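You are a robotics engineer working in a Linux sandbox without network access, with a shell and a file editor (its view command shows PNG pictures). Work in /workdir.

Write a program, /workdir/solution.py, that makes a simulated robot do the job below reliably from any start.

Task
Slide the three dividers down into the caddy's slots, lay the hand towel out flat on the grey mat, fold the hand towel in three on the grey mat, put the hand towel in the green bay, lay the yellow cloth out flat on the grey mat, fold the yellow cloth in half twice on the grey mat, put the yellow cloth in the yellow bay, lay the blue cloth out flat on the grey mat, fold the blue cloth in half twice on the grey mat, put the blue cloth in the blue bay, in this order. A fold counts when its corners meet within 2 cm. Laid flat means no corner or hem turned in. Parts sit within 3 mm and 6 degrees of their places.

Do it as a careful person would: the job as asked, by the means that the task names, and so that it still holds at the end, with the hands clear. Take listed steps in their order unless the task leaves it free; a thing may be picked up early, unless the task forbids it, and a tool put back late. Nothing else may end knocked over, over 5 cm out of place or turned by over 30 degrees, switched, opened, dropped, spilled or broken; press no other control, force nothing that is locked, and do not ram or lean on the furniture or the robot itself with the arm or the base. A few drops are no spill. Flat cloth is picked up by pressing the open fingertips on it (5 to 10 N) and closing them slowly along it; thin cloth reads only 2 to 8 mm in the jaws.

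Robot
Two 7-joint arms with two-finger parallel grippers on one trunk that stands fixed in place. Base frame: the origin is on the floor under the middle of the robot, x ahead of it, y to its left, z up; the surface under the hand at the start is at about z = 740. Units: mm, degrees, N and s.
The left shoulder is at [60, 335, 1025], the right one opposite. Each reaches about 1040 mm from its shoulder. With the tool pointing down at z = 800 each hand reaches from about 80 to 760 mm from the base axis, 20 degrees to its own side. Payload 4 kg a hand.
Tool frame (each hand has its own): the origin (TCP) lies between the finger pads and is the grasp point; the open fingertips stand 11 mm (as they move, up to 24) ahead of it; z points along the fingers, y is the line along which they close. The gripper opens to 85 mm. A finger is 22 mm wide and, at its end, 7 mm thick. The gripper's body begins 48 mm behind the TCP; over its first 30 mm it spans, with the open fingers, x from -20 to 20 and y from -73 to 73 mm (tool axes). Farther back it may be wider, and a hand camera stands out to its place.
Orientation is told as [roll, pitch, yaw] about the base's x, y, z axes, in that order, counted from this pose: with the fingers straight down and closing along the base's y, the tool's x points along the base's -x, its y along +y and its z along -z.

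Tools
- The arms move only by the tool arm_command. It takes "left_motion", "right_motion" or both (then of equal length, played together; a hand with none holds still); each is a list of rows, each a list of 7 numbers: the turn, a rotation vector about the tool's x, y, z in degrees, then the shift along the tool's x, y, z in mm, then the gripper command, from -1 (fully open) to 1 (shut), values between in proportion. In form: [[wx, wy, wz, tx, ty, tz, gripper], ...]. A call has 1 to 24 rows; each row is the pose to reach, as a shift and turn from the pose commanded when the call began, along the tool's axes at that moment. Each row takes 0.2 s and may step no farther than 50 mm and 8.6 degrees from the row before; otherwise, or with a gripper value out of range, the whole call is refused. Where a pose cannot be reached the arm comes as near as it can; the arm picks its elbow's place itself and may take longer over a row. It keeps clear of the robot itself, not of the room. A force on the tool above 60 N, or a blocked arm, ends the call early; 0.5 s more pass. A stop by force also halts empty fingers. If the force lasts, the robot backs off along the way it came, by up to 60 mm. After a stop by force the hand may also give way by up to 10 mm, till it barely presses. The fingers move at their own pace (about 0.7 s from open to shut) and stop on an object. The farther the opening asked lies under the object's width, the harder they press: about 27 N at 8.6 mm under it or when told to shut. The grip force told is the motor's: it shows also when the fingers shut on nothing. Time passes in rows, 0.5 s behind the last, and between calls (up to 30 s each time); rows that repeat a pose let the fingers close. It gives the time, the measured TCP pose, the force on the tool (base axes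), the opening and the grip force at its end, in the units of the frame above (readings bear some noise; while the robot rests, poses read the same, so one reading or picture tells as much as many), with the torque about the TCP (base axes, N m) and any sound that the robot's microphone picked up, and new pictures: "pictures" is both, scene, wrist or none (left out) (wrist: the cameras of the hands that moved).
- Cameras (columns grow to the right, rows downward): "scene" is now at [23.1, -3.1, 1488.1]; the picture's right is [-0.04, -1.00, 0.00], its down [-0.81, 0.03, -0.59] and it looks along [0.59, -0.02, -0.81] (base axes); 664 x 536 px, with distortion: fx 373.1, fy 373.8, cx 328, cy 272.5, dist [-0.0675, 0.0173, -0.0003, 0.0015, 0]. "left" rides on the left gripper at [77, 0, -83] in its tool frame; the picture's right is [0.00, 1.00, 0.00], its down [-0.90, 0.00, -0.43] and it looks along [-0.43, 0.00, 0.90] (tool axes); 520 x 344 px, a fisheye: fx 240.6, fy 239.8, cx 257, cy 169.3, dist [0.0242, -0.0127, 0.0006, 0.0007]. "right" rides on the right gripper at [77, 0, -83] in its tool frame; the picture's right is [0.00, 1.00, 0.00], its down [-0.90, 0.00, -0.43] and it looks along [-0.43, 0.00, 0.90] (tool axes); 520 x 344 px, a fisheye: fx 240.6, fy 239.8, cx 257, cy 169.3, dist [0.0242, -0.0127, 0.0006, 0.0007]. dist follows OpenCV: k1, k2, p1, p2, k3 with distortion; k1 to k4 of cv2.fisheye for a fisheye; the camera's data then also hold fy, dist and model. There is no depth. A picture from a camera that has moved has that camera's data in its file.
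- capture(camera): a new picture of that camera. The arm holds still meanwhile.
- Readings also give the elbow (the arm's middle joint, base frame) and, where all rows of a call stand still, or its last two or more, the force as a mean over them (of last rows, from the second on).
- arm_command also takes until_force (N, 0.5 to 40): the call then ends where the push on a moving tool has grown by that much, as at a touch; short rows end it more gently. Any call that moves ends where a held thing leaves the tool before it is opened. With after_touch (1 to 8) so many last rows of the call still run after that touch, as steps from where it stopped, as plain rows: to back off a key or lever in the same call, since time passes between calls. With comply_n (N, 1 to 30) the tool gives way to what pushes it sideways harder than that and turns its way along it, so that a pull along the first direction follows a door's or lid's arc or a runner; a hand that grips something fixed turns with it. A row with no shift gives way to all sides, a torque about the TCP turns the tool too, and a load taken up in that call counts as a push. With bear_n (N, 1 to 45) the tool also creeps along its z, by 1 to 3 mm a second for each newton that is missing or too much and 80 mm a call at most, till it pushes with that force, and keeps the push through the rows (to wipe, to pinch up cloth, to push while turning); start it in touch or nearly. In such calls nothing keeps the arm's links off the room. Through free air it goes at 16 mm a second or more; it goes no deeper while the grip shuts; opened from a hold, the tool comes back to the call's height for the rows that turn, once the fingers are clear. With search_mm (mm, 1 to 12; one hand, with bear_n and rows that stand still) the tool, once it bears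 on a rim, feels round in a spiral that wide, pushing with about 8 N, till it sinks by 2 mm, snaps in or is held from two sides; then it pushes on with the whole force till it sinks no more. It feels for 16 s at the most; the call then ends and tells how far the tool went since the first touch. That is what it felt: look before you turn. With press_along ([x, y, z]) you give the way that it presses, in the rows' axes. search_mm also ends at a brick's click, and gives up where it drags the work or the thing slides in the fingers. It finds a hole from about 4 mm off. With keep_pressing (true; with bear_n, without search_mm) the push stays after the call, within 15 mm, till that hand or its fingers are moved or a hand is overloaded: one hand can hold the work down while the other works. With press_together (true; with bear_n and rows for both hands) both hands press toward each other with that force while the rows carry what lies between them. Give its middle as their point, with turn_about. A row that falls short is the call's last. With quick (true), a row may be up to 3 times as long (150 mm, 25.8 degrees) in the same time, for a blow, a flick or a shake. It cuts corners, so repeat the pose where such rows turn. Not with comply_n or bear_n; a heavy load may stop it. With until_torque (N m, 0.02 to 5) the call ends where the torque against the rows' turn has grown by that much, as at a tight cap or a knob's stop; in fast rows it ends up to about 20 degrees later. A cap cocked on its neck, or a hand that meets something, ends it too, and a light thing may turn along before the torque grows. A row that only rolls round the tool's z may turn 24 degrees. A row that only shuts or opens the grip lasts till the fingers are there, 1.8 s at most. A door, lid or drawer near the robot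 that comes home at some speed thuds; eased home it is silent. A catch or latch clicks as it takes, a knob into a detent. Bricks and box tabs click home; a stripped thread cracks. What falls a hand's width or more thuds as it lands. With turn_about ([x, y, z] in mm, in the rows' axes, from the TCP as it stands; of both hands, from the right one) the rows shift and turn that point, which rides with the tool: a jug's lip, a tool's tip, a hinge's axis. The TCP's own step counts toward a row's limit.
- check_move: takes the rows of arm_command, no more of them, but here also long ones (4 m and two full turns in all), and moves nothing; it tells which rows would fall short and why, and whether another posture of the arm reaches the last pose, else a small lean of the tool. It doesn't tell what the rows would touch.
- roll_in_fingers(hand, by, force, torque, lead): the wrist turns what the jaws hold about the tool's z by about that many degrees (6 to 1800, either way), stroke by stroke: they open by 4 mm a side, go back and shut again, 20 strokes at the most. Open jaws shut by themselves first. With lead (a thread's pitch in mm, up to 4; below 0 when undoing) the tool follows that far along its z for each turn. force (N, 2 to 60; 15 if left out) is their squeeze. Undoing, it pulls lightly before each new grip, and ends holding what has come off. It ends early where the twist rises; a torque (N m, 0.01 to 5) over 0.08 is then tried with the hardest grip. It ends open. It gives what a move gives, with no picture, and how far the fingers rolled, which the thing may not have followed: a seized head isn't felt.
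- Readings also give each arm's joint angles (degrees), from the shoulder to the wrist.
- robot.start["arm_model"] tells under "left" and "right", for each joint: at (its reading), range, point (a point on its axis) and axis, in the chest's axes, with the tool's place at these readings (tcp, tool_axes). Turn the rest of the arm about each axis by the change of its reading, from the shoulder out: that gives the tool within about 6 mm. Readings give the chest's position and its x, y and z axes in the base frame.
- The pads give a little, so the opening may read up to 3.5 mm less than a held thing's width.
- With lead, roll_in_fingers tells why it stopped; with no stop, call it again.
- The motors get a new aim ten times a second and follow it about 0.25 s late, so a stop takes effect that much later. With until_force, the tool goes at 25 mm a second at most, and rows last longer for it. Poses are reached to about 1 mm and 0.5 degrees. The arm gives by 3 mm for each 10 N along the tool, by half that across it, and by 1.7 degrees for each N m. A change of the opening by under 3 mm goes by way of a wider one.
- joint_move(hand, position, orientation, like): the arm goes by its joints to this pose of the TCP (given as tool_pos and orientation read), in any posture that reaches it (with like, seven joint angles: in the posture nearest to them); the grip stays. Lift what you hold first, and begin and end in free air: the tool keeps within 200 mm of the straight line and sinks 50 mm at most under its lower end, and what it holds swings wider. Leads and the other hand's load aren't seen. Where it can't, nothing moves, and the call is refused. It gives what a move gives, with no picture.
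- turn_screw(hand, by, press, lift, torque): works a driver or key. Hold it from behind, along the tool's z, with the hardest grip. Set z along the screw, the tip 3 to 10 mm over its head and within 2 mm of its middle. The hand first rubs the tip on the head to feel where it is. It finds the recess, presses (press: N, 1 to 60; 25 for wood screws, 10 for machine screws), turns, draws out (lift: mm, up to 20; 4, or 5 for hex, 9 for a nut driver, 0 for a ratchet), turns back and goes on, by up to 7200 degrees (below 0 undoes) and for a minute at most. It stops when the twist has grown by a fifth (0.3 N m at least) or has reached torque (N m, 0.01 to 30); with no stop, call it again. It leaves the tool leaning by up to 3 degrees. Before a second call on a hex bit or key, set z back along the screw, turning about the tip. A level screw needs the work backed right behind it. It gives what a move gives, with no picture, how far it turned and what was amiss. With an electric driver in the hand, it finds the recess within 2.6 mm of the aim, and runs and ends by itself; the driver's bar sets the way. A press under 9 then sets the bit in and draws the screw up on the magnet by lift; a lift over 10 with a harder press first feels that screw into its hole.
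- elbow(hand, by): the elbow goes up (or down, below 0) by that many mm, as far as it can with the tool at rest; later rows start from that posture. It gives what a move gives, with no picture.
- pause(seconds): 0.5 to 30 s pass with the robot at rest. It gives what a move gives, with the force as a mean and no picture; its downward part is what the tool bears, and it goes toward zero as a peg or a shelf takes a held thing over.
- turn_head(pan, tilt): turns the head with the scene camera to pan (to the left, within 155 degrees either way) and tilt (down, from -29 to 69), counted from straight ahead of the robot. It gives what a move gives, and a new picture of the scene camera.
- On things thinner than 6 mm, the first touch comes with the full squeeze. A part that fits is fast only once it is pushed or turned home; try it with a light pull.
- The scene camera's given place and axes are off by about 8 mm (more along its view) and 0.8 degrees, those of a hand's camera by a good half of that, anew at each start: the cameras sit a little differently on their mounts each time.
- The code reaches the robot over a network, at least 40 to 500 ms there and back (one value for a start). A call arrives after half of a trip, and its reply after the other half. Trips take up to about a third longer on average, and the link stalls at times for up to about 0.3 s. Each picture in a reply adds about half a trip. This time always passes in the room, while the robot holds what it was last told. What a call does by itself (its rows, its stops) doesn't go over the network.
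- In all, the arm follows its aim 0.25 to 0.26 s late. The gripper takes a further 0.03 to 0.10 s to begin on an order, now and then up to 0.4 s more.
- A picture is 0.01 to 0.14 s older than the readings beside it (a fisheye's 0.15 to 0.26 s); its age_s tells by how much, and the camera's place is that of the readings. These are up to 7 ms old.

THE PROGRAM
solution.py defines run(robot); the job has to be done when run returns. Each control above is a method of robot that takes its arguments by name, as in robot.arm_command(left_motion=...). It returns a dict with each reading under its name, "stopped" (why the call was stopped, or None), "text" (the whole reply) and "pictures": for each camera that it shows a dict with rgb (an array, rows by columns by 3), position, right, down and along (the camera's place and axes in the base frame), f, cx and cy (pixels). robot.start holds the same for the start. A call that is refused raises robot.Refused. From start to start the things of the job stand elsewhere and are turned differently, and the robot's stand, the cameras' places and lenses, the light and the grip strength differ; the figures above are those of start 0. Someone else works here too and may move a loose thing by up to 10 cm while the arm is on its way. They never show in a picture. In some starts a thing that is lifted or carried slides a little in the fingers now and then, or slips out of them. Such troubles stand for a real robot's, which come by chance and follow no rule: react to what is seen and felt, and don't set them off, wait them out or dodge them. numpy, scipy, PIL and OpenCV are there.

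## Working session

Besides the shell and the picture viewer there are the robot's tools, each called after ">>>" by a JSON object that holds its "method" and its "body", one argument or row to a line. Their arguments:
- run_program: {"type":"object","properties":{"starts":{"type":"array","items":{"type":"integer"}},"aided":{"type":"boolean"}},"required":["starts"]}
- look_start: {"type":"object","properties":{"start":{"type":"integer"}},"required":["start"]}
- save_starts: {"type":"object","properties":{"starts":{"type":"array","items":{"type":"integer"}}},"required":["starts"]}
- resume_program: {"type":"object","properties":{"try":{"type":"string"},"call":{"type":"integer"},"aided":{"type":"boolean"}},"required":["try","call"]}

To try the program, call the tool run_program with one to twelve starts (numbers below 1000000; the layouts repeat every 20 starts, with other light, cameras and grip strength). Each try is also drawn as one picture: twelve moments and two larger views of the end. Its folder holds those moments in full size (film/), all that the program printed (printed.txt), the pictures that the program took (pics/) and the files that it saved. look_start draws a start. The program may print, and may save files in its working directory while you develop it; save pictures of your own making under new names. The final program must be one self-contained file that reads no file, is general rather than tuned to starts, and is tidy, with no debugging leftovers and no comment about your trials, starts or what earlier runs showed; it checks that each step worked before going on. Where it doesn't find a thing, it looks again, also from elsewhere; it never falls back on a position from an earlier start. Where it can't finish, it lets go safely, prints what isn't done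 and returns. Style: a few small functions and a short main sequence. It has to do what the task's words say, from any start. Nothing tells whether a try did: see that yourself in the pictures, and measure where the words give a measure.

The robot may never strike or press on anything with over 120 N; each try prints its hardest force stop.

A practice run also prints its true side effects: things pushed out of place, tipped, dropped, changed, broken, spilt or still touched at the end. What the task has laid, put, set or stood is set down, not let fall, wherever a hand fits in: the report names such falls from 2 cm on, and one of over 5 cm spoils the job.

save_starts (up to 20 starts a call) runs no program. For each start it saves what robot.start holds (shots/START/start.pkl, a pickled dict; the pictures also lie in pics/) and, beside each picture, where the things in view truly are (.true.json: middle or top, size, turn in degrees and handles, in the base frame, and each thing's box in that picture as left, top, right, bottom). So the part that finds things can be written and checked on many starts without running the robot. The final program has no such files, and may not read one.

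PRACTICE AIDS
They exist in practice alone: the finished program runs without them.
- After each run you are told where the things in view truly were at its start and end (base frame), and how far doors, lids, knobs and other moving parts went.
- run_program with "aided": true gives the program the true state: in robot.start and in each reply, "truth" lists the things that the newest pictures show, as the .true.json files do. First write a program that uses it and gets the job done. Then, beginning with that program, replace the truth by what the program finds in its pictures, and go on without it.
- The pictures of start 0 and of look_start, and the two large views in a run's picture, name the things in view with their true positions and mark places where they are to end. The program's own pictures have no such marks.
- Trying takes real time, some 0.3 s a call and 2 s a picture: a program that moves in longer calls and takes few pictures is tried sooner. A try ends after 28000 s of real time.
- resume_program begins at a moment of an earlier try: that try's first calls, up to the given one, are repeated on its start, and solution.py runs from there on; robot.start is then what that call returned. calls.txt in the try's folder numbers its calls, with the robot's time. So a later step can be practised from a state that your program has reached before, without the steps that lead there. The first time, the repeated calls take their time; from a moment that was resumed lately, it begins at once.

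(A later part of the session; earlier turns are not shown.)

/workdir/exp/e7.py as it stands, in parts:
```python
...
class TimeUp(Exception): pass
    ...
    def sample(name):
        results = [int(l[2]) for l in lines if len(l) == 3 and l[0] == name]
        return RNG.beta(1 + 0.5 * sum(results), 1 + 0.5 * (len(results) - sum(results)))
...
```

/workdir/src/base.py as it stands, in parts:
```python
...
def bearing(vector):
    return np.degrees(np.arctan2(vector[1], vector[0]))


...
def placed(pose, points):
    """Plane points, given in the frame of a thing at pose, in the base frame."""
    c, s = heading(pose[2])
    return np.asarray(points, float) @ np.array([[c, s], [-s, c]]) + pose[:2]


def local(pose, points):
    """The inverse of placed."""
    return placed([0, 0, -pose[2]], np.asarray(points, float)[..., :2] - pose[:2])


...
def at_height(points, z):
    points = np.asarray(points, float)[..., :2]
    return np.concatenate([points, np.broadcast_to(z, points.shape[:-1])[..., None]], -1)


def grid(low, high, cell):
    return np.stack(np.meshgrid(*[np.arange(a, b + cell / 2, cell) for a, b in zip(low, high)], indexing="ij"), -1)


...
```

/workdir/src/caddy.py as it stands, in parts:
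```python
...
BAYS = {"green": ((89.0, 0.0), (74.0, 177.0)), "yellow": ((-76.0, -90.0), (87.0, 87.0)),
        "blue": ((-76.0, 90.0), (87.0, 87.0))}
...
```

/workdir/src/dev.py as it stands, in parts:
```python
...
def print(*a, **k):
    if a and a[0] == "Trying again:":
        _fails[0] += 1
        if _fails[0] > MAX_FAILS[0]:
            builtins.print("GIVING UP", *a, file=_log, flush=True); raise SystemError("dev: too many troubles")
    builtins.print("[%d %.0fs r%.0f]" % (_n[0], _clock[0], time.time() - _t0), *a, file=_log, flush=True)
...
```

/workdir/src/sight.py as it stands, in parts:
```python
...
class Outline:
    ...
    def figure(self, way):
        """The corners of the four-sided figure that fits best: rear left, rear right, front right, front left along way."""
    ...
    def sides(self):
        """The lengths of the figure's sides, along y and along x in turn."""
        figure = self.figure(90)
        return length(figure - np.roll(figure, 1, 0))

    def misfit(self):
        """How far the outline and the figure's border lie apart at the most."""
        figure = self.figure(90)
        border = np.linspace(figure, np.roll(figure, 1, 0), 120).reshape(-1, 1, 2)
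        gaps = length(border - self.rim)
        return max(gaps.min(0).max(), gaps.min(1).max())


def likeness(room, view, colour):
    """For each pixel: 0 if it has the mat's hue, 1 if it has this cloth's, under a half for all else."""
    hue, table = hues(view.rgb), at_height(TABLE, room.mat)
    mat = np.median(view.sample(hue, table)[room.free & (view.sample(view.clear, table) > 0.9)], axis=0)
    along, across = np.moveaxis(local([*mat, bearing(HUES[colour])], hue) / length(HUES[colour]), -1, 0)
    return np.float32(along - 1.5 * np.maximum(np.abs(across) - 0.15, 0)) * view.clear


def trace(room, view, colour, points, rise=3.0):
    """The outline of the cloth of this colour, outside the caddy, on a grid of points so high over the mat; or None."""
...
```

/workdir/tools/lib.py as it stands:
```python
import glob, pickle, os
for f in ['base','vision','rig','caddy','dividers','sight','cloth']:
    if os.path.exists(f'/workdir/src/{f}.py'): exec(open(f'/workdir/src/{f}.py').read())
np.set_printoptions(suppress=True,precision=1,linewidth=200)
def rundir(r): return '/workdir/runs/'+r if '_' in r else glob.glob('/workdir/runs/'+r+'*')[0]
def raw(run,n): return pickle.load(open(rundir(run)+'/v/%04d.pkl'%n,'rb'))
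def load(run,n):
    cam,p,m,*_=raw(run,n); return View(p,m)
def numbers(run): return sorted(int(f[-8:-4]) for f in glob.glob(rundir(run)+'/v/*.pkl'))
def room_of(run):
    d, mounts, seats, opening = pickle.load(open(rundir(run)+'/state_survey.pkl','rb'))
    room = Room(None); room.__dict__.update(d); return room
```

View /workdir/view/m.png

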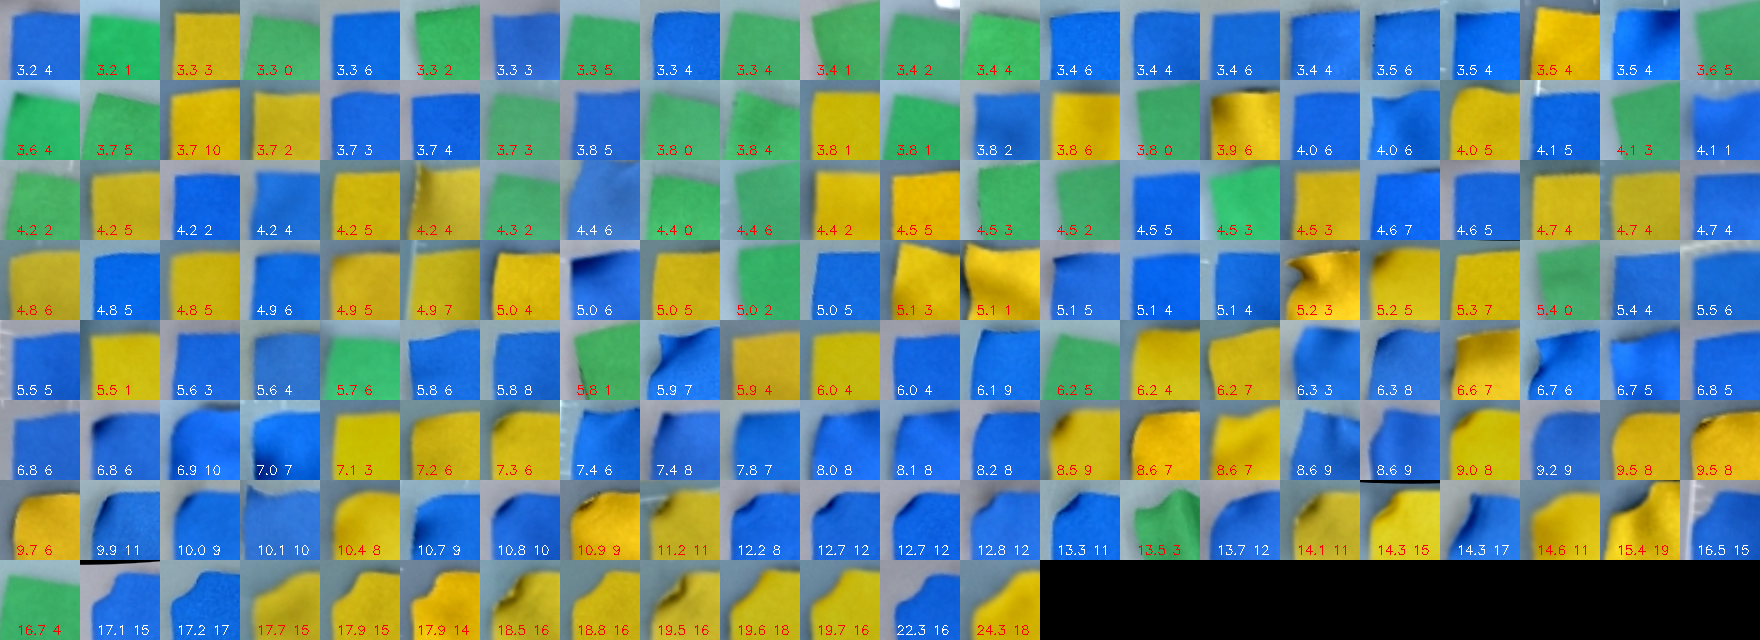

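```bash
cd /workdir && cat > /tmp/b1.py <<'EOF'
import re
exec(open('/workdir/tools/lib.py').read())
ims=[]
for d in sorted(glob.glob('/workdir/runs/018_start*')):
    s=d[-3:]; room=room_of('017_start'+s); have=numbers('018_start'+s)
    for l in open(d+'/log.txt'):
        m=re.match(r'\[(\d+) .*STOWED (\w+) (.*)',l)
        if m:
            n=[h for h in have if h>int(m[1])]
            if not n: continue
            v=load('018_start'+s,n[0]); c=m[2]
            like=likeness(room,v,c)
            mid=placed(room.caddy,BAYS[c][0]); pts=at_height(grid(mid-190,mid+190,1.5),750)
            a=v.sample(like,pts)[::-1,::-1]; im=v.sample(v.rgb,pts)[::-1,::-1,::-1]
            h,e=np.histogram(a[a>0.6],np.arange(0.6,2.6,0.1)); print(s,c,m[3],h//100)
            ims.append(np.vstack([im,cv2.applyColorMap(np.uint8(np.clip(a*100,0,255)),cv2.COLORMAP_TURBO)]))
ims+=[ims[0]*0]*(-len(ims)%5)
cv2.imwrite('/workdir/view/m.png',np.vstack([np.hstack(ims[i:i+5]) for i in range(0,len(ims),5)]))
EOF
python3 /tmp/b1.py; grep -h MOVED runs/018_start*/log.txt | grep " sp " | cut -d']' -f2- | sort | cut -c1-70 | awk '{printf "%s;", $0}' | sed 's/MOVED//g; s/ S sp//g; s/off//g; s/\.//g'; sed -n '/^def fit_dividers/,$p;/^def insert_all/,$p' src/dividers.py; grep -n "^def " src/dividers.py; sed -n '/^def dev/,$p' exp/e6.py
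```

```text
301 blue SR sp 36 5 10 20 low [ 0  1  0 57 18 16 23 13  0  0  0  0  0  0  0  0  0  0  0]
301 green SR en 34 9 10 30 low [  2   1   0  28 109   7   7  11  19  28   3   0   0   0   0   0   0   0   0]
302 green SR en 60 9 10 22 up [ 1  0  1 75 62  5  7 18 32 14  0  0  0  0  0  0  0  0  0]
303 yellow SR sp 48 4.5 20 30 up [ 4  1  0  2 61 23 18 16  0  0  0  0  0  0  0  0  0  0  0]
303 green SR en 60 9 10 22 low [ 5  1  1 48 95  7  6 11 19 20  5  0  0  0  0  0  0  0  0]
305 green SR en 60 9 10 22 up [  7   2   1  19 116   7   6  14  23  22   7   0   0   0   0   0   0   0   0]
308 green SR en 45 9 10 22 up [  1   0   1  39 120   7   3   6  22  20   3   0   0   0   0   0   0   0   0]
311 green SR sp 52 9 10 22 up [ 6  4  2 80 54  7  8 20 26 19  4  0  0  0  0  0  0  0  0]
312 yellow SR sp 36 5 10 20 up [ 1  4 52 16 28 20  2  0  0  0  0  0  0  0  0  0  0  0  0]
312 green SR en 34 9 10 30 low [  0   1   2  31 107   8   8  16  26  23   3   0   0   0   0   0   0   0   0]
  blue 36 5 10 20 low  [ -9 -10];  blue 36 5 10 20 up  [-13   4];  blue 36 5 10 20 up  [-13  -2];  blue 36 5 10 20 up  [-20   9];  blue 48 45 10 20 up  [-17  -7];  blue 48 45 10 20 up  [-23  -1];  blue 48 45 10 20 up  [-26   3];  blue 48 45 20 30 low  [-21   4];  blue 48 45 20 30 low  [-26  -2];  blue 48 45 20 30 low  [-28  -2];  blue 48 45 20 30 up  [-28  -0];  blue 48 45 20 30 up  [-31  -3];  blue 48 7 10 20 low  [-31  -5];  blue 48 7 10 20 up  [-22  -0];  blue 64 5 16 20 low  [-24 -21];  blue 64 5 16 20 low  [-33   4];  blue 64 5 16 20 low  [-36  -4];  blue 64 5 16 20 up  [-24  -8];  blue 64 5 16 20 up  [-34  -1];  blue 64 5 16 20 up  [-40   4];  green 52 9 10 22 low  [  1 -11];  green 52 9 10 22 low  [  1 -19];  green 52 9 10 22 low  [ -2 -15];  green 52 9 10 22 up  [  4 -19];  green 52 9 10 22 up  [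 -1 -18];  green 52 9 10 22 up  [ -1 -21];  green 52 9 10 22 up  [ -2 -13];  yellow 36 5 10 20 low  [-21   0];  yellow 36 5 10 20 low  [-21  -1];  yellow 36 5 10 20 up  [-20  -3];  yellow 36 5 10 20 up  [-21   0];  yellow 48 45 10 20 low  [-21  -9];  yellow 48 45 20 30 up  [-24   2];  yellow 48 45 20 30 up  [-30   9];  yellow 64 5 16 20 up  [-29   5];  yellow 64 5 16 20 up  [-32  -2];12:def easiest(hand, poses):
16:def slot_frame(caddy, slot):
21:def bar_plainness(light, points, pose, breadth):
35:def dark_bars(room, view, points, height, breadths):
63:def bars_below(room, hand, spot):
73:def look_at_bar(room, hand, guess):
104:def find_divider(room, hints):
118:def holding_pose(hand, pose, z, lean):
124:def holds_divider(rig, hand):
128:def holds_edges(rig, hand):
132:def clamp_bar(room, hand, pose, wish):
147:def pull_bar(room, hand, pose):
158:def lay_bar(room, hand, spot):
168:def hand_over(room, pose):
191:def take_divider(room, hints):
215:def plate_in_plane(view, frame, z):
229:def side_views(room, hand, frame, height):
235:def carry_divider(room, hand, frame):
242:def inspect_grasp(room, hand):
257:def push_in(room, hand, slot, grasp, overshoot):
283:def seated(room, hand, slot):
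294:def fit_divider(room, slot):
def dev(robot, room=None):
    if room is None:
        room = Room(Rig(robot)); room.survey(); save_state(room, "survey")
        try:
            for slot in SLOTS: fit_divider(room, slot)
        except Trouble as t:
            print("DIVIDERS FAILED", t)
        print("DIVIDERS DONE")
        room.park(*HANDS)
    order = ["green", "yellow", "blue"]; order = order[START % 3:] + order[:START % 3]
    try:
        for colour in order:
            TAG[0] = "-"
            try: put_away(room, colour)
            except Trouble as t: print("GAVE UP", colour, t)
    except TimeUp:
        print("time up")
    put_down(room, "blue"); room.park(*HANDS); room.rig.picture("scene")
```

View /workdir/view/m.png

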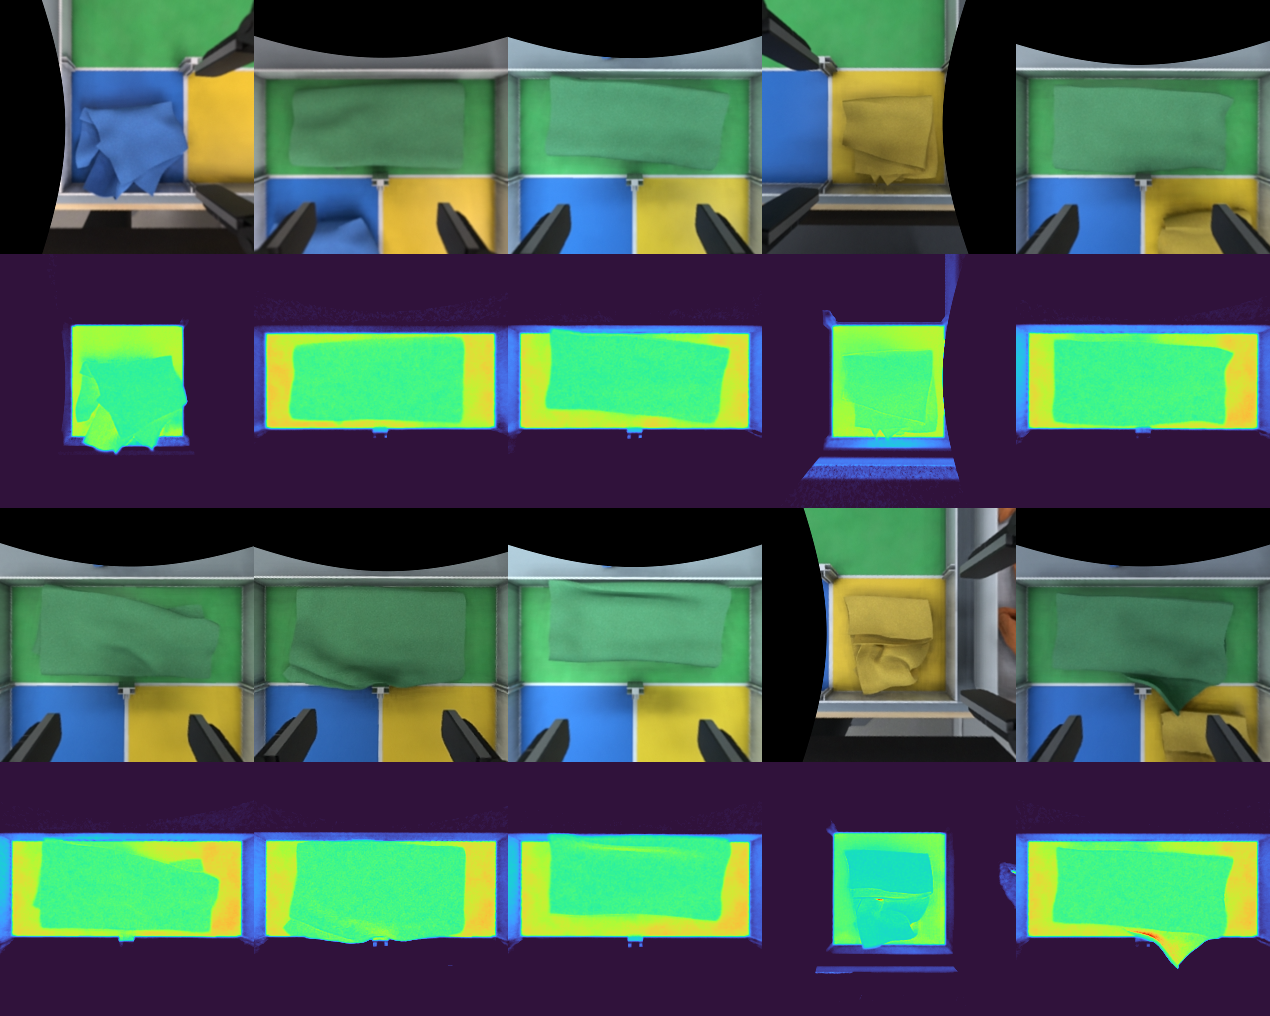

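```bash
cd /workdir && cat > /tmp/b2.py <<'EOF'
import re
exec(open('/workdir/tools/lib.py').read())
ims=[]
for s,c,n in (('301','blue',160),('303','yellow',248),('312','yellow',225),('311','green',136),('305','green',147)):
    room=room_of('017_start'+s); have=numbers('018_start'+s)
    after=[h for h in have if h>n][0]; before=[h for h in have if h<=n][-3]
    mid=placed(room.caddy,BAYS[c][0]); g=grid(mid-(100,190),mid+(100,190),1.0)[:, 40:-40]; pts=at_height(g,746)
    out=[]
    L=[];A=[]
    for k in (before,after):
        v=load('018_start'+s,k); rgb=cv2.GaussianBlur(v.sample(v.rgb,pts).astype(np.float32),(0,0),1.0)
        out.append(np.uint8(rgb[::-1,::-1,::-1])); L.append(np.log(rgb+4)); A.append(cv2.GaussianBlur(v.sample(likeness(room,v,c),pts),(0,0),1.0))
    dl=(L[1].max(-1)-L[0].max(-1)); da=A[1]-A[0]
    for f in (dl,da,(dl+da)/2,(L[1].max(-1)-np.median(L[1].max(-1)[20:-20,70:-70])+A[1]-1.1)/2):
        out.append(cv2.applyColorMap(np.uint8(np.clip(128+300*f[::-1,::-1],0,255)),cv2.COLORMAP_TURBO))
    ims.append(np.hstack(out))
cv2.imwrite('/workdir/view/m.png',np.vstack(ims))
EOF
python3 /tmp/b2.py
```

```text
(no output)
```

View /workdir/view/m.png

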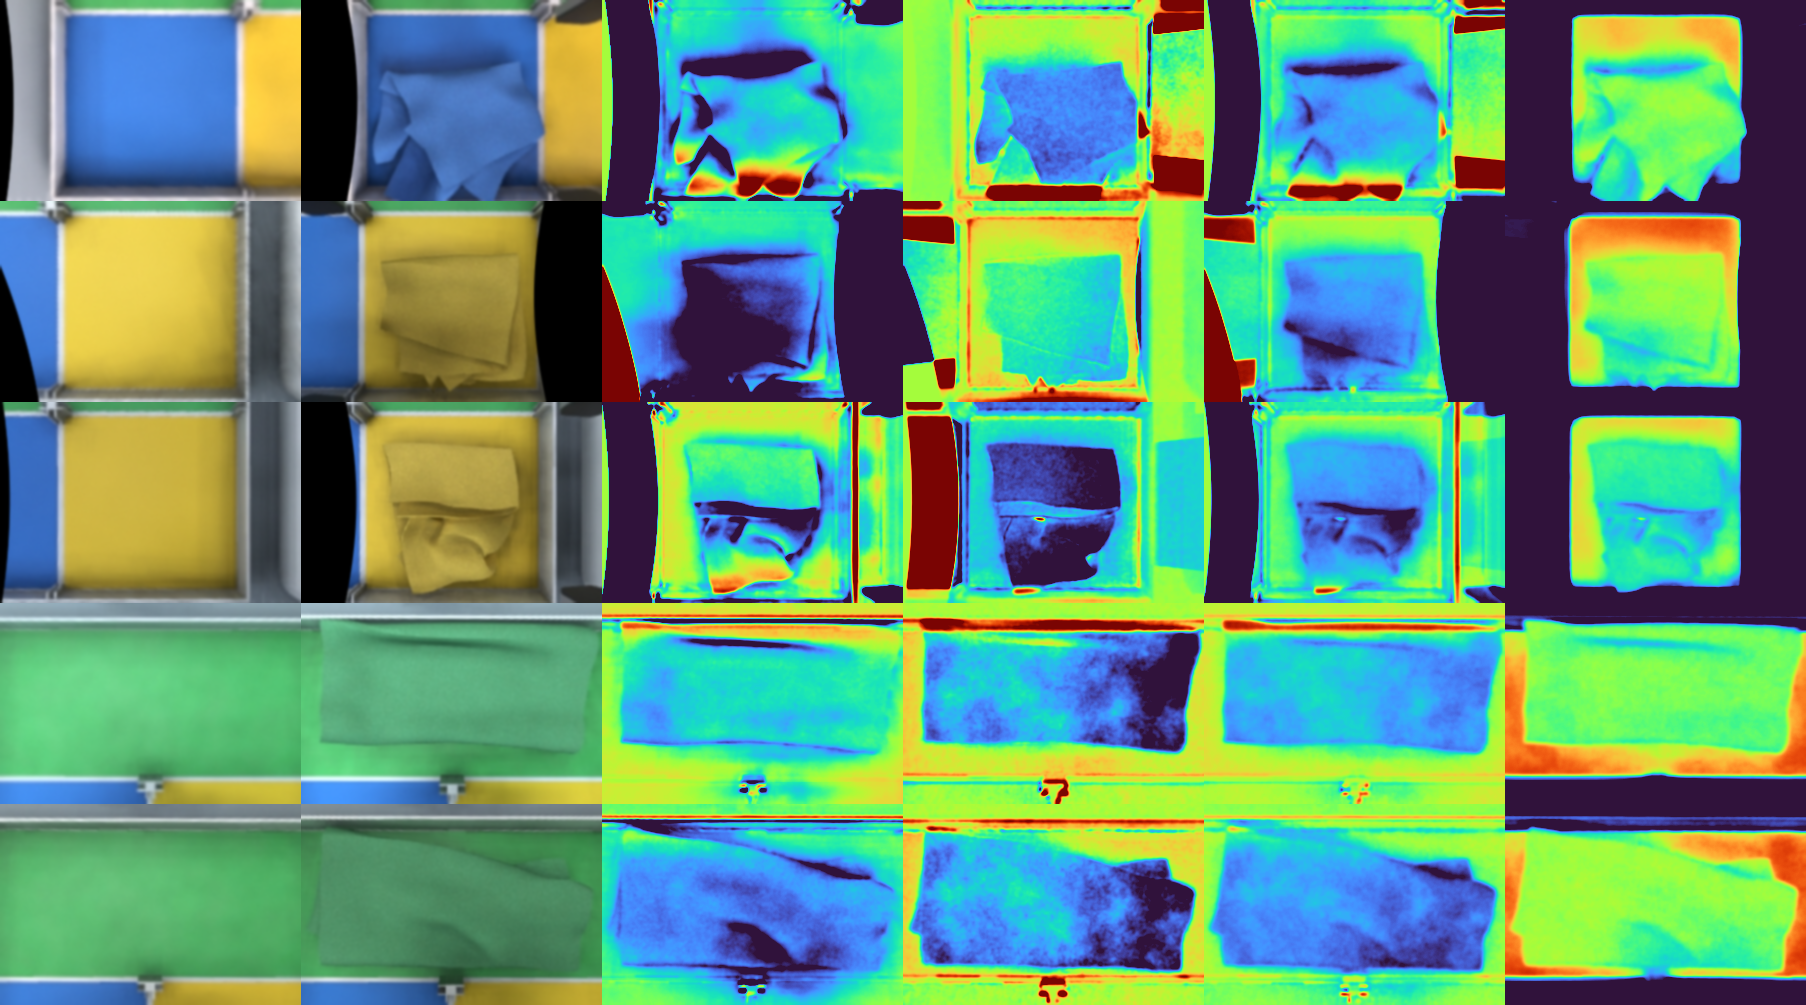

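```bash
cd /workdir && python3 - <<'EOF'
import json,glob
f=sorted(glob.glob('shots/0/**/*scene*.true.json',recursive=True))[0]
for t in json.load(open(f)) if isinstance(json.load(open(f)),list) else json.load(open(f)).get('things',json.load(open(f))):
    s=str(t)
    if 'towel' in s or 'bay' in s: print(s[:700])
EOF
cat src/dividers.py
```

```text
{'name': 'hand towel', 'centre': [724.0, 56.0, 756.0], 'corners': [[634.0, 150.0, 762.0], [821.0, -64.0, 744.0], [841.0, 17.0, 743.0], [688.0, 204.0, 743.0]], 'top_z': 783.0, 'box': [240, 191, 337, 250]}
{'name': 'green bay', 'top': [531.0, -165.0, 744.0], 'size': [354.0, 148.0], 'yaw': -90.0}
{'name': 'yellow bay', 'top': [366.0, -255.0, 744.0], 'size': [174.0, 174.0], 'yaw': -90.0}
{'name': 'blue bay', 'top': [366.0, -75.0, 744.0], 'size': [174.0, 174.0], 'yaw': -90.0}


# ---------------------------------------------------------------- the dividers

PLATE = np.array([86.0, 15.0])      # half the length and half the height of a divider
PLATE_GRASP = 24.0                  # the TCP's height over a held divider's middle
LEAN = 15.0                         # the hand leans along a divider by so much, which gives its camera a view of the caddy
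PLATE_CARRY = 60.0                  # the height of a carried divider's lower edge over the mat
HANDY = np.array([420.0, 120.0])    # both hands work easily about here


def easiest(hand, poses):
    return min(poses, key=lambda pose: strain(hand, pose) + 0.01 * abs(wind(hand, pose) - 170))


def slot_frame(caddy, slot):
    """A slot's pose, with its yaw pointing at the post."""
    return np.array([*placed(caddy, slot[:2]), caddy[2] + bearing(POST - slot[:2])])


def bar_plainness(light, points, pose, breadth):
    """By what share a bar is darker than what lies beside it, all along, and than what lies beyond its ends.

    One end will do for a bar that is just as broad as a divider is high.
    """
    def at(u, v):
        return lookup(light, points, placed(pose, np.stack(np.broadcast_arrays(u, v), -1)))

    along, ends = np.linspace(-76, 76, 20), np.array([-1.0, 1.0])
    beside = np.minimum(at(along, breadth / 2 + 4), at(along, -breadth / 2 - 4))
    beyond = 1.3 * (1 - np.median(at(along, 0)) / at(94 * ends, 0))
    return min(np.percentile(1 - at(along, 0) / beside, 30), beyond.max() if 28 < breadth < 31 else beyond.min())


def dark_bars(room, view, points, height, breadths):
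    """Dark bars as long as a divider, as (pose, breadth, plainness); the caddy's walls and filled slots are left out."""
    def bar(p, breadth):
        u, v = np.moveaxis(np.abs(p), -1, 0)
        inside, beside = (u < 86) & (v < breadth / 2), (u < 100) & (v < breadth / 2 + 8)
        return inside - (beside & ~inside) * 0.8 * inside.sum() / (beside & ~inside).sum()

    usable = view.clear.copy()
    for spot in room.walls():
        post = [at_height(spot + (u, v), room.mat + z) for u in (-7, 7) for v in (-7, 7) for z in (0, RIM + 2)]
        cv2.fillConvexPoly(usable, cv2.convexHull(np.int32(view.project(post))), 0)
    level, cell = at_height(points, room.mat + height), points[1, 0, 0] - points[0, 0, 0]
    light = view.sample(lightness(view.rgb), level, 1)
    vivid = light + view.sample(np.ptp(view.rgb, axis=-1) * np.float32(0.7), level)
    dark = np.clip((darkness(light, cell) - 0.22) / 0.3, 0, 1) * view.sample(usable, level) * room.on_mat(points)
    found = [matches(dark, points, lambda p: bar(p, breadth), (104, 104), range(0, 180, 3)) for breadth in breadths]
    bars = []
    for _ in range(8):
        (pose, score), breadth = max(zip((peak(points, *maps) for maps in found), breadths), key=lambda f: f[0][1])
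        if score < 0.2:
            break
        for scores, turns in found:
            scores[(np.abs(local(pose, points)) < (130, 22)).all(-1) & (np.abs(wrap(turns - pose[2], 180)) < 20)] = 0
        pose, half, _ = fit_box(dark, points, pose, np.array([86.5, breadth / 2]), give=(0, 1))
        bars.append((pose, 2 * abs(half[1]), bar_plainness(vivid, points, pose, 2 * abs(half[1]))))
    return sorted(bars, key=lambda bar: -bar[2])


def bars_below(room, hand, spot):
    """Looks straight down on a spot. Gives the view and the bars in it that may be dividers, standing or fallen."""
    rig, points = room.rig, grid(spot[:2] - 150, spot[:2] + 150, 1.5)
    poses = [rig.overlook(hand, at_height(spot, room.mat + 20), 250, yaw, pitch) for yaw in (spot[2], spot[2] + 180) for pitch in (0, 10)]
    rig.travel({hand: easiest(hand, poses)}, room.mat + 110, opening=OPEN, rest=1)
    view = rig.look(hand)
    return view, ([bar for bar in dark_bars(room, view, points, RIM - 2, (5, 14)) if bar[1] < 20 and bar[2] > 0.08]
                  + [bar for bar in dark_bars(room, view, points, 8, (28,)) if 20 < bar[1] < 38 and bar[2] > 0.3])


def look_at_bar(room, hand, guess):
    """Looks straight down on a divider near guess. Gives its pose and its breadth, or None.

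    A fallen one comes first, unless a standing one leaves no room for the fingers. A faint bar must show its face from aside.
    """
    def aside(bar):
        return abs(local(bar[0], view.origin)[1])

    def stands(bar):
        return bar[1] < 11 + 0.14 * aside(bar)

    def rank(bar):
        hemmed = any(stands(near) and (np.abs(local(bar[0], near[0])) < (120, 60)).all() for near in bars)
        return aside(bar) + (0 if stands(bar) else 200 if hemmed else -200)

    def shows_face(pose):
        beside = bars_below(room, hand, np.array([*placed(pose, (0, 40)), pose[2]]))[1]
        return any(bar[2] > 0.33 and (np.abs(local(pose, bar[0])) < (25, 12)).all() for bar in beside)

    for _ in range(4):
        view, bars = bars_below(room, hand, guess)
        bars = [bar for bar in bars if bar[2] > 0.22] or [bar for bar in bars[:1] if stands(bar) and shows_face(bar[0])]
        if not bars:
            return None
        pose, breadth, _ = min(bars, key=rank)
        if (np.abs(local(pose, guess)) < (25, 10)).all():
            return pose, breadth
        guess = pose
    return None


def find_divider(room, hints):
    """A divider that is not home yet: the hand to take it with, its pose and its breadth seen from above."""
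    view = room.rig.look("scene")
    room.map_mat(view)
    guesses = [bar[0] for bar in dark_bars(room, view, grid((200, -500), (950, 700), 2.5), 17, (12, 26))[:3]]
    for guess in hints + guesses + [np.array([*placed(room.caddy, mid), room.caddy[2] + 90]) for mid, _ in BAYS.values()]:
        hand = min(HANDS, key=lambda h: length(guess[:2] - SHOULDER[h][:2]))
        room.park(other(hand))
        found = look_at_bar(room, hand, guess)
        if found:
            return hand, *found
    raise Trouble("no divider is to be seen")


def holding_pose(hand, pose, z, lean):
    """A hand's pose for an upright divider with its middle at pose and z, leaning along it toward the shoulder."""
    yaws = (pose[2], pose[2] + 180)
    return easiest(hand, [np.array([*(pose[:2] + 0.4 * lean * heading(yaw)), z + PLATE_GRASP, 0, lean, yaw]) for yaw in yaws])


def holds_divider(rig, hand):
    return rig.holds(hand) and 1.5 < rig.width(hand) < 6


def holds_edges(rig, hand):
    return rig.holds(hand) and 25 < rig.width(hand) < 33


def clamp_bar(room, hand, pose, wish):
    """Straddles a fallen divider about so far along it, feels for what it lies on and shuts; anything else is let go again."""
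    def crowding(along):
        return ((np.abs(local(pose, np.vstack([room.walls(), placed(room.caddy, POST)])) - (along, 0)) < (24, 43)).all(1)).sum()

    rig, along = room.rig, min(range(-60, 61, 10), key=lambda along: abs(along - wish) + 200 * crowding(along))
    above = easiest(hand, [np.array([*placed(pose, (along, 0)), room.mat + 85, 0, 0, yaw]) for yaw in (pose[2], pose[2] + 180)])
    rig.move({hand: above}, opening=46)
    rig.move({hand: shifted(above, dz=-72)}, speed=25, until_force=3)
    rig.grip([hand], 0, rows=8, bear_n=2)
    if not holds_divider(rig, hand) and not holds_edges(rig, hand):
        rig.grip([hand], 46)
    rig.move({hand: shifted(rig.pose(hand), dz=42)}, speed=60)


def pull_bar(room, hand, pose):
    """Takes a standing divider by its faces and draws it up; anything else is let go again."""
    rig, hold = room.rig, holding_pose(hand, pose, room.mat + FLOOR + PLATE[1], LEAN)
    rig.move({hand: shifted(hold, dz=28)}, opening=26)
    if not rig.move({hand: hold}, speed=25, until_force=5):
        rig.grip([hand], 0, rows=4)
    if not holds_divider(rig, hand):
        rig.grip([hand], 26)
    rig.move({hand: shifted(rig.pose(hand), dz=42)}, speed=100)


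def lay_bar(room, hand, spot):
    """Lays a divider that is held by its edges flat on the free mat, along x."""
    rig = room.rig
    above = easiest(hand, [np.array([*spot, room.mat + 60, 0, 0, yaw]) for yaw in (0, 180)])
    if not rig.travel({hand: above}, room.mat + 85, speed=150):
        rig.move({hand: shifted(above, dz=-45)}, speed=25, until_force=3)
    rig.grip([hand], 46)
    rig.move({hand: shifted(rig.pose(hand), dz=60)})


def hand_over(room, pose):
    """The left hand lifts a divider that lies flat along x by its edges, and the right one takes it by its faces."""
    rig = room.rig
    pose = np.array([*pose[:2], wrap(pose[2], 180)])
    clamp_bar(room, "left", pose, 50)
    if not holds_edges(rig, "left"):
        raise Trouble("the fallen divider was missed")
    slant = np.sqrt(0.5)
    middle = at_height(pose[:2], room.mat + 60)
    giver = np.array([*middle + (50, 20.5 * slant, 20.5 * slant), 45, 0, 180])
    taker = np.array([*middle + (-10, -PLATE_GRASP * slant, PLATE_GRASP * slant), 45, 0, 0])
    ready = shifted(taker, dy=-35, dz=35)
    if rig.move({"left": giver}, speed=100):
        raise Trouble("the fallen divider slipped")
    rig.travel({"right": shifted(ready, dy=-50, dz=50)}, room.mat + 140, opening=30)
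    rig.move({"right": [ready, taker]}, speed=60)
    rig.grip(["right"], 0, rows=5)
    rig.grip(["left"], 48)
    rig.move({"left": shifted(giver, dy=70, dz=70)}, speed=100)
    room.park("left")
    rig.move({"right": np.array([*middle[:2], room.mat + PLATE_CARRY + 40, 0, 0, 0])}, speed=100)


def take_divider(room, hints):
    """Takes a divider upright, from its holder or from where it fell. Gives the hand."""
    rig = room.rig
    for along in (0, 35, -35, 0):
        room.park(*HANDS)
        if not room.sure:
            room.find_caddy()
        hand, pose, breadth = find_divider(room, hints)
        spot = room.free_spot((125, 70), HANDY)
        if hand == "left" and breadth > 26 and abs(wrap(pose[2], 180)) < 15 and length(pose[:2] - spot) < 160:
            hand_over(room, pose)
            return "right"
        if breadth < 10:
            pull_bar(room, hand, pose)
        else:
            clamp_bar(room, hand, pose, along)
        if holds_divider(rig, hand):
            return hand
        if holds_edges(rig, hand):
            lay_bar(room, hand, spot)
            hints = []
    raise Trouble("a divider could not be taken up")


def plate_in_plane(view, frame, z):
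    """A divider in the upright plane through frame: how far along it, how high and at what slope, and how plainly."""
    def rim(p):
        beyond = (np.abs(p) - PLATE).max(-1) - 0.5
        return np.where(np.abs(beyond) < 5, -np.sign(beyond), 0)

    points = grid((-160, -50), (160, 50), 1.0)
    light = view.sample(lightness(view.rgb), at_height(placed(frame, points * [1, 0]), z + points[..., 1]), 1)
    dark = np.clip((darkness(light, 1.0) - 0.1) / 0.45, 0, 1)
    rough, _ = peak(points, *matches(dark, points, rim, (95, 60), range(-24, 25, 2)))
    pose, _, contrast = fit_box(dark, points, rough, PLATE + 0.7)
    return pose + [0, z, 0], contrast


def side_views(room, hand, frame, height):
    """Poses from which a hand's camera sees the faces of a divider that stands at frame."""
    return [room.rig.overlook(hand, at_height(placed([*frame[:2], yaw], (0, side * 175)), room.mat + height), 215, yaw)
            for yaw in (frame[2], frame[2] + 180) for side in (-1, 1)]


def carry_divider(room, hand, frame):
    rig = room.rig
    hover = holding_pose(hand, frame, room.mat + PLATE_CARRY + PLATE[1], LEAN * (rig.pose(hand)[4] > LEAN / 2))
    if not holds_divider(rig, hand) or rig.travel({hand: hover}, hover[2], speed=160, rest=1) or not holds_divider(rig, hand):
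        raise Trouble("the divider is not in the fingers")


def inspect_grasp(room, hand):
    """Shows the held divider to the other hand. Gives the TCP's place in its frame and the pitch that levels it."""
    rig, watcher = room.rig, other(hand)
    carry_divider(room, hand, np.array([*room.free_spot((125, 70), HANDY), 0]))
    now = rig.pose(hand)
    frame = now[[0, 1, 5]]
    poses = [pose for pose in side_views(room, watcher, frame, PLATE_CARRY - 15) if (pose[1] - now[1]) * SIDE[watcher] > 0]
    rig.travel({watcher: easiest(watcher, poses)}, room.mat + 130, opening=OPEN, rest=1)
    seen, contrast = plate_in_plane(rig.look(watcher), frame, now[2] - PLATE_GRASP)
    room.park(watcher)
    if contrast < 0.3:
        raise Trouble("the divider is not seen in the hand")
    return local(seen, (0, now[2])), now[4] + seen[2]


def push_in(room, hand, slot, grasp, overshoot):
    """Tips one end of the held divider into its slot, slides it up to the post, levels it and pushes it home."""
    def carrying(along, z, slope):
        """The hand's pose that has the divider's middle so far toward the post, at z, with that end sloping up."""
        ahead, up = placed([0, z, facing * slope], grasp[0])
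        spot = placed(frame, (along + facing * ahead, 0))
        return np.array([*spot, up, 0, grasp[1] - facing * slope, frame[2] + 90 - 90 * facing])

    rig = room.rig
    carry_divider(room, hand, slot_frame(room.caddy, slot))
    room.sight_caddy(hand)
    frame = slot_frame(room.caddy, slot)
    facing = np.sign(heading(rig.pose(hand)[5]) @ heading(frame[2]))
    home, rim = room.mat + FLOOR + PLATE[1], room.mat + RIM + PLATE[1]
    rig.move({hand: carrying(-3, rim + 9, -3)}, speed=60)
    stopped = rig.move({hand: [carrying(-3, rim - 0.5, -3), carrying(overshoot, rim - 0.5, -3),
                               carrying(overshoot, rim - 4, 0), carrying(0, rim - 8, 0)]}, speed=14, rest=2)
    if not stopped and rig.force(hand)[2] < 6:
        rig.move({hand: carrying(0, home - 5, 0)}, speed=20, until_force=12)
        if rig.pose(hand)[2] < carrying(0, home + 4, 0)[2]:
            rig.grip([hand], 24)
    rig.move({hand: shifted(rig.pose(hand), dz=50)}, speed=60, rest=1)
    if rig.opening[hand] == 0:
        raise Trouble("the divider did not go in")


def seated(room, hand, slot):
    """Whether a hand's camera shows a divider level and at the bottom of this slot."""
    frame, home = slot_frame(room.caddy, slot), room.mat + FLOOR + PLATE[1]
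    pose = min(side_views(room, hand, frame, FLOOR + PLATE[1]),
               key=lambda p: 10 * strain(hand, p) + length(p[:2] - room.caddy[:2]) + abs(wrap(p[5] - room.rig.pose(hand)[5])))
    room.rig.travel({hand: pose}, room.mat + 110, opening=OPEN, rest=1)
    view = room.sight_caddy(hand)
    (_, z, slope), contrast = plate_in_plane(view, slot_frame(room.caddy, slot), home)
    return contrast > 0.22 and abs(z - home) < 3.5 and abs(slope) < 1.6


def fit_divider(room, slot):
    """Puts a divider into a slot; one that may have stuck there or slipped on the way is looked for first."""
    hand, hints = "left", []
    for overshoot in (1.0, 2.0, 0.0, 1.0, 3.0, -1.0) * 2:
        try:
            if not holds_divider(room.rig, hand):
                hand = take_divider(room, hints)
            grasp = inspect_grasp(room, hand)
            if not room.sure:
                room.find_caddy()
            hints = [slot_frame(room.caddy, slot)]
            push_in(room, hand, slot, grasp, overshoot)
            if seated(room, hand, slot):
                return room.filled.append(slot)
        except Trouble as trouble:
            print("Trying again:", trouble)
            if room.rig.opening[hand] == 0:
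                hints = [room.rig.pose(hand)[[0, 1, 5]], *hints]
    raise Trouble("a slot is still empty")
```

```bash
cd /workdir && cat > /tmp/c1.py <<'EOF'
import re
exec(open('/workdir/tools/lib.py').read())
cells=[]
for d in sorted(glob.glob('/workdir/runs/018_start*')):
    s=d[-3:]; room=room_of('017_start'+s)
    for l in open(d+'/log.txt'):
        m=re.match(r'\[(\d+) .*SEEN (yellow|blue) after (S.*?) \[.*share ([\d.]+) at \[(.*)\]',l)
        if m:
            v=load('018_start'+s,int(m[1])); mid=np.array(m[5].split(),float)
            o=trace(room,v,m[2],grid(mid-130,mid+130,1.0),6)
            rl,rr,fr,fl=o.figure(0); way=bearing(fl-fr)-90
            p=local([*(fl+fr)/2,way],o.rim); ex=-p[:,0].min(); ey=np.ptp(p[:,1])
            if o.misfit()>13 or o.sides().min()<108: continue
            im=v.sample(v.rgb,at_height(placed([*(fl+fr)/2,way],grid((-140,-78),(12,78),0.7)),746))[::-1,::-1,::-1].astype(np.float32)
            g=im.max(-1); g=np.clip((np.log(g+4)-cv2.GaussianBlur(np.log(g+4),(0,0),9))*600+150,0,255)
            im=cv2.cvtColor(np.uint8(cv2.GaussianBlur(g,(0,0),0.8)),cv2.COLOR_GRAY2BGR)
            cv2.putText(im,'%s %s'%(s,m[3][2:]),(22,50),0,0.42,(0,0,255),1)
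            cv2.putText(im,'x%.0f y%.0f m%.0f'%(ex,ey,o.misfit()),(42,80),0,0.55,(255,0,0),1)
            cv2.putText(im,' '.join('%.0f'%x for x in o.sides()),(42,105),0,0.45,(255,0,0),1)
            cv2.line(im,(100,130),(129,130),(0,160,0),2)
            cells.append(im)
cells=cells[:32]; cells+=[cells[0]*0]*(-len(cells)%8)
cv2.imwrite('/workdir/view/m.png',np.vstack([np.hstack(cells[i:i+8]) for i in range(0,len(cells),8)]))
EOF
python3 /tmp/c1.py
```

```text
(no output)
```

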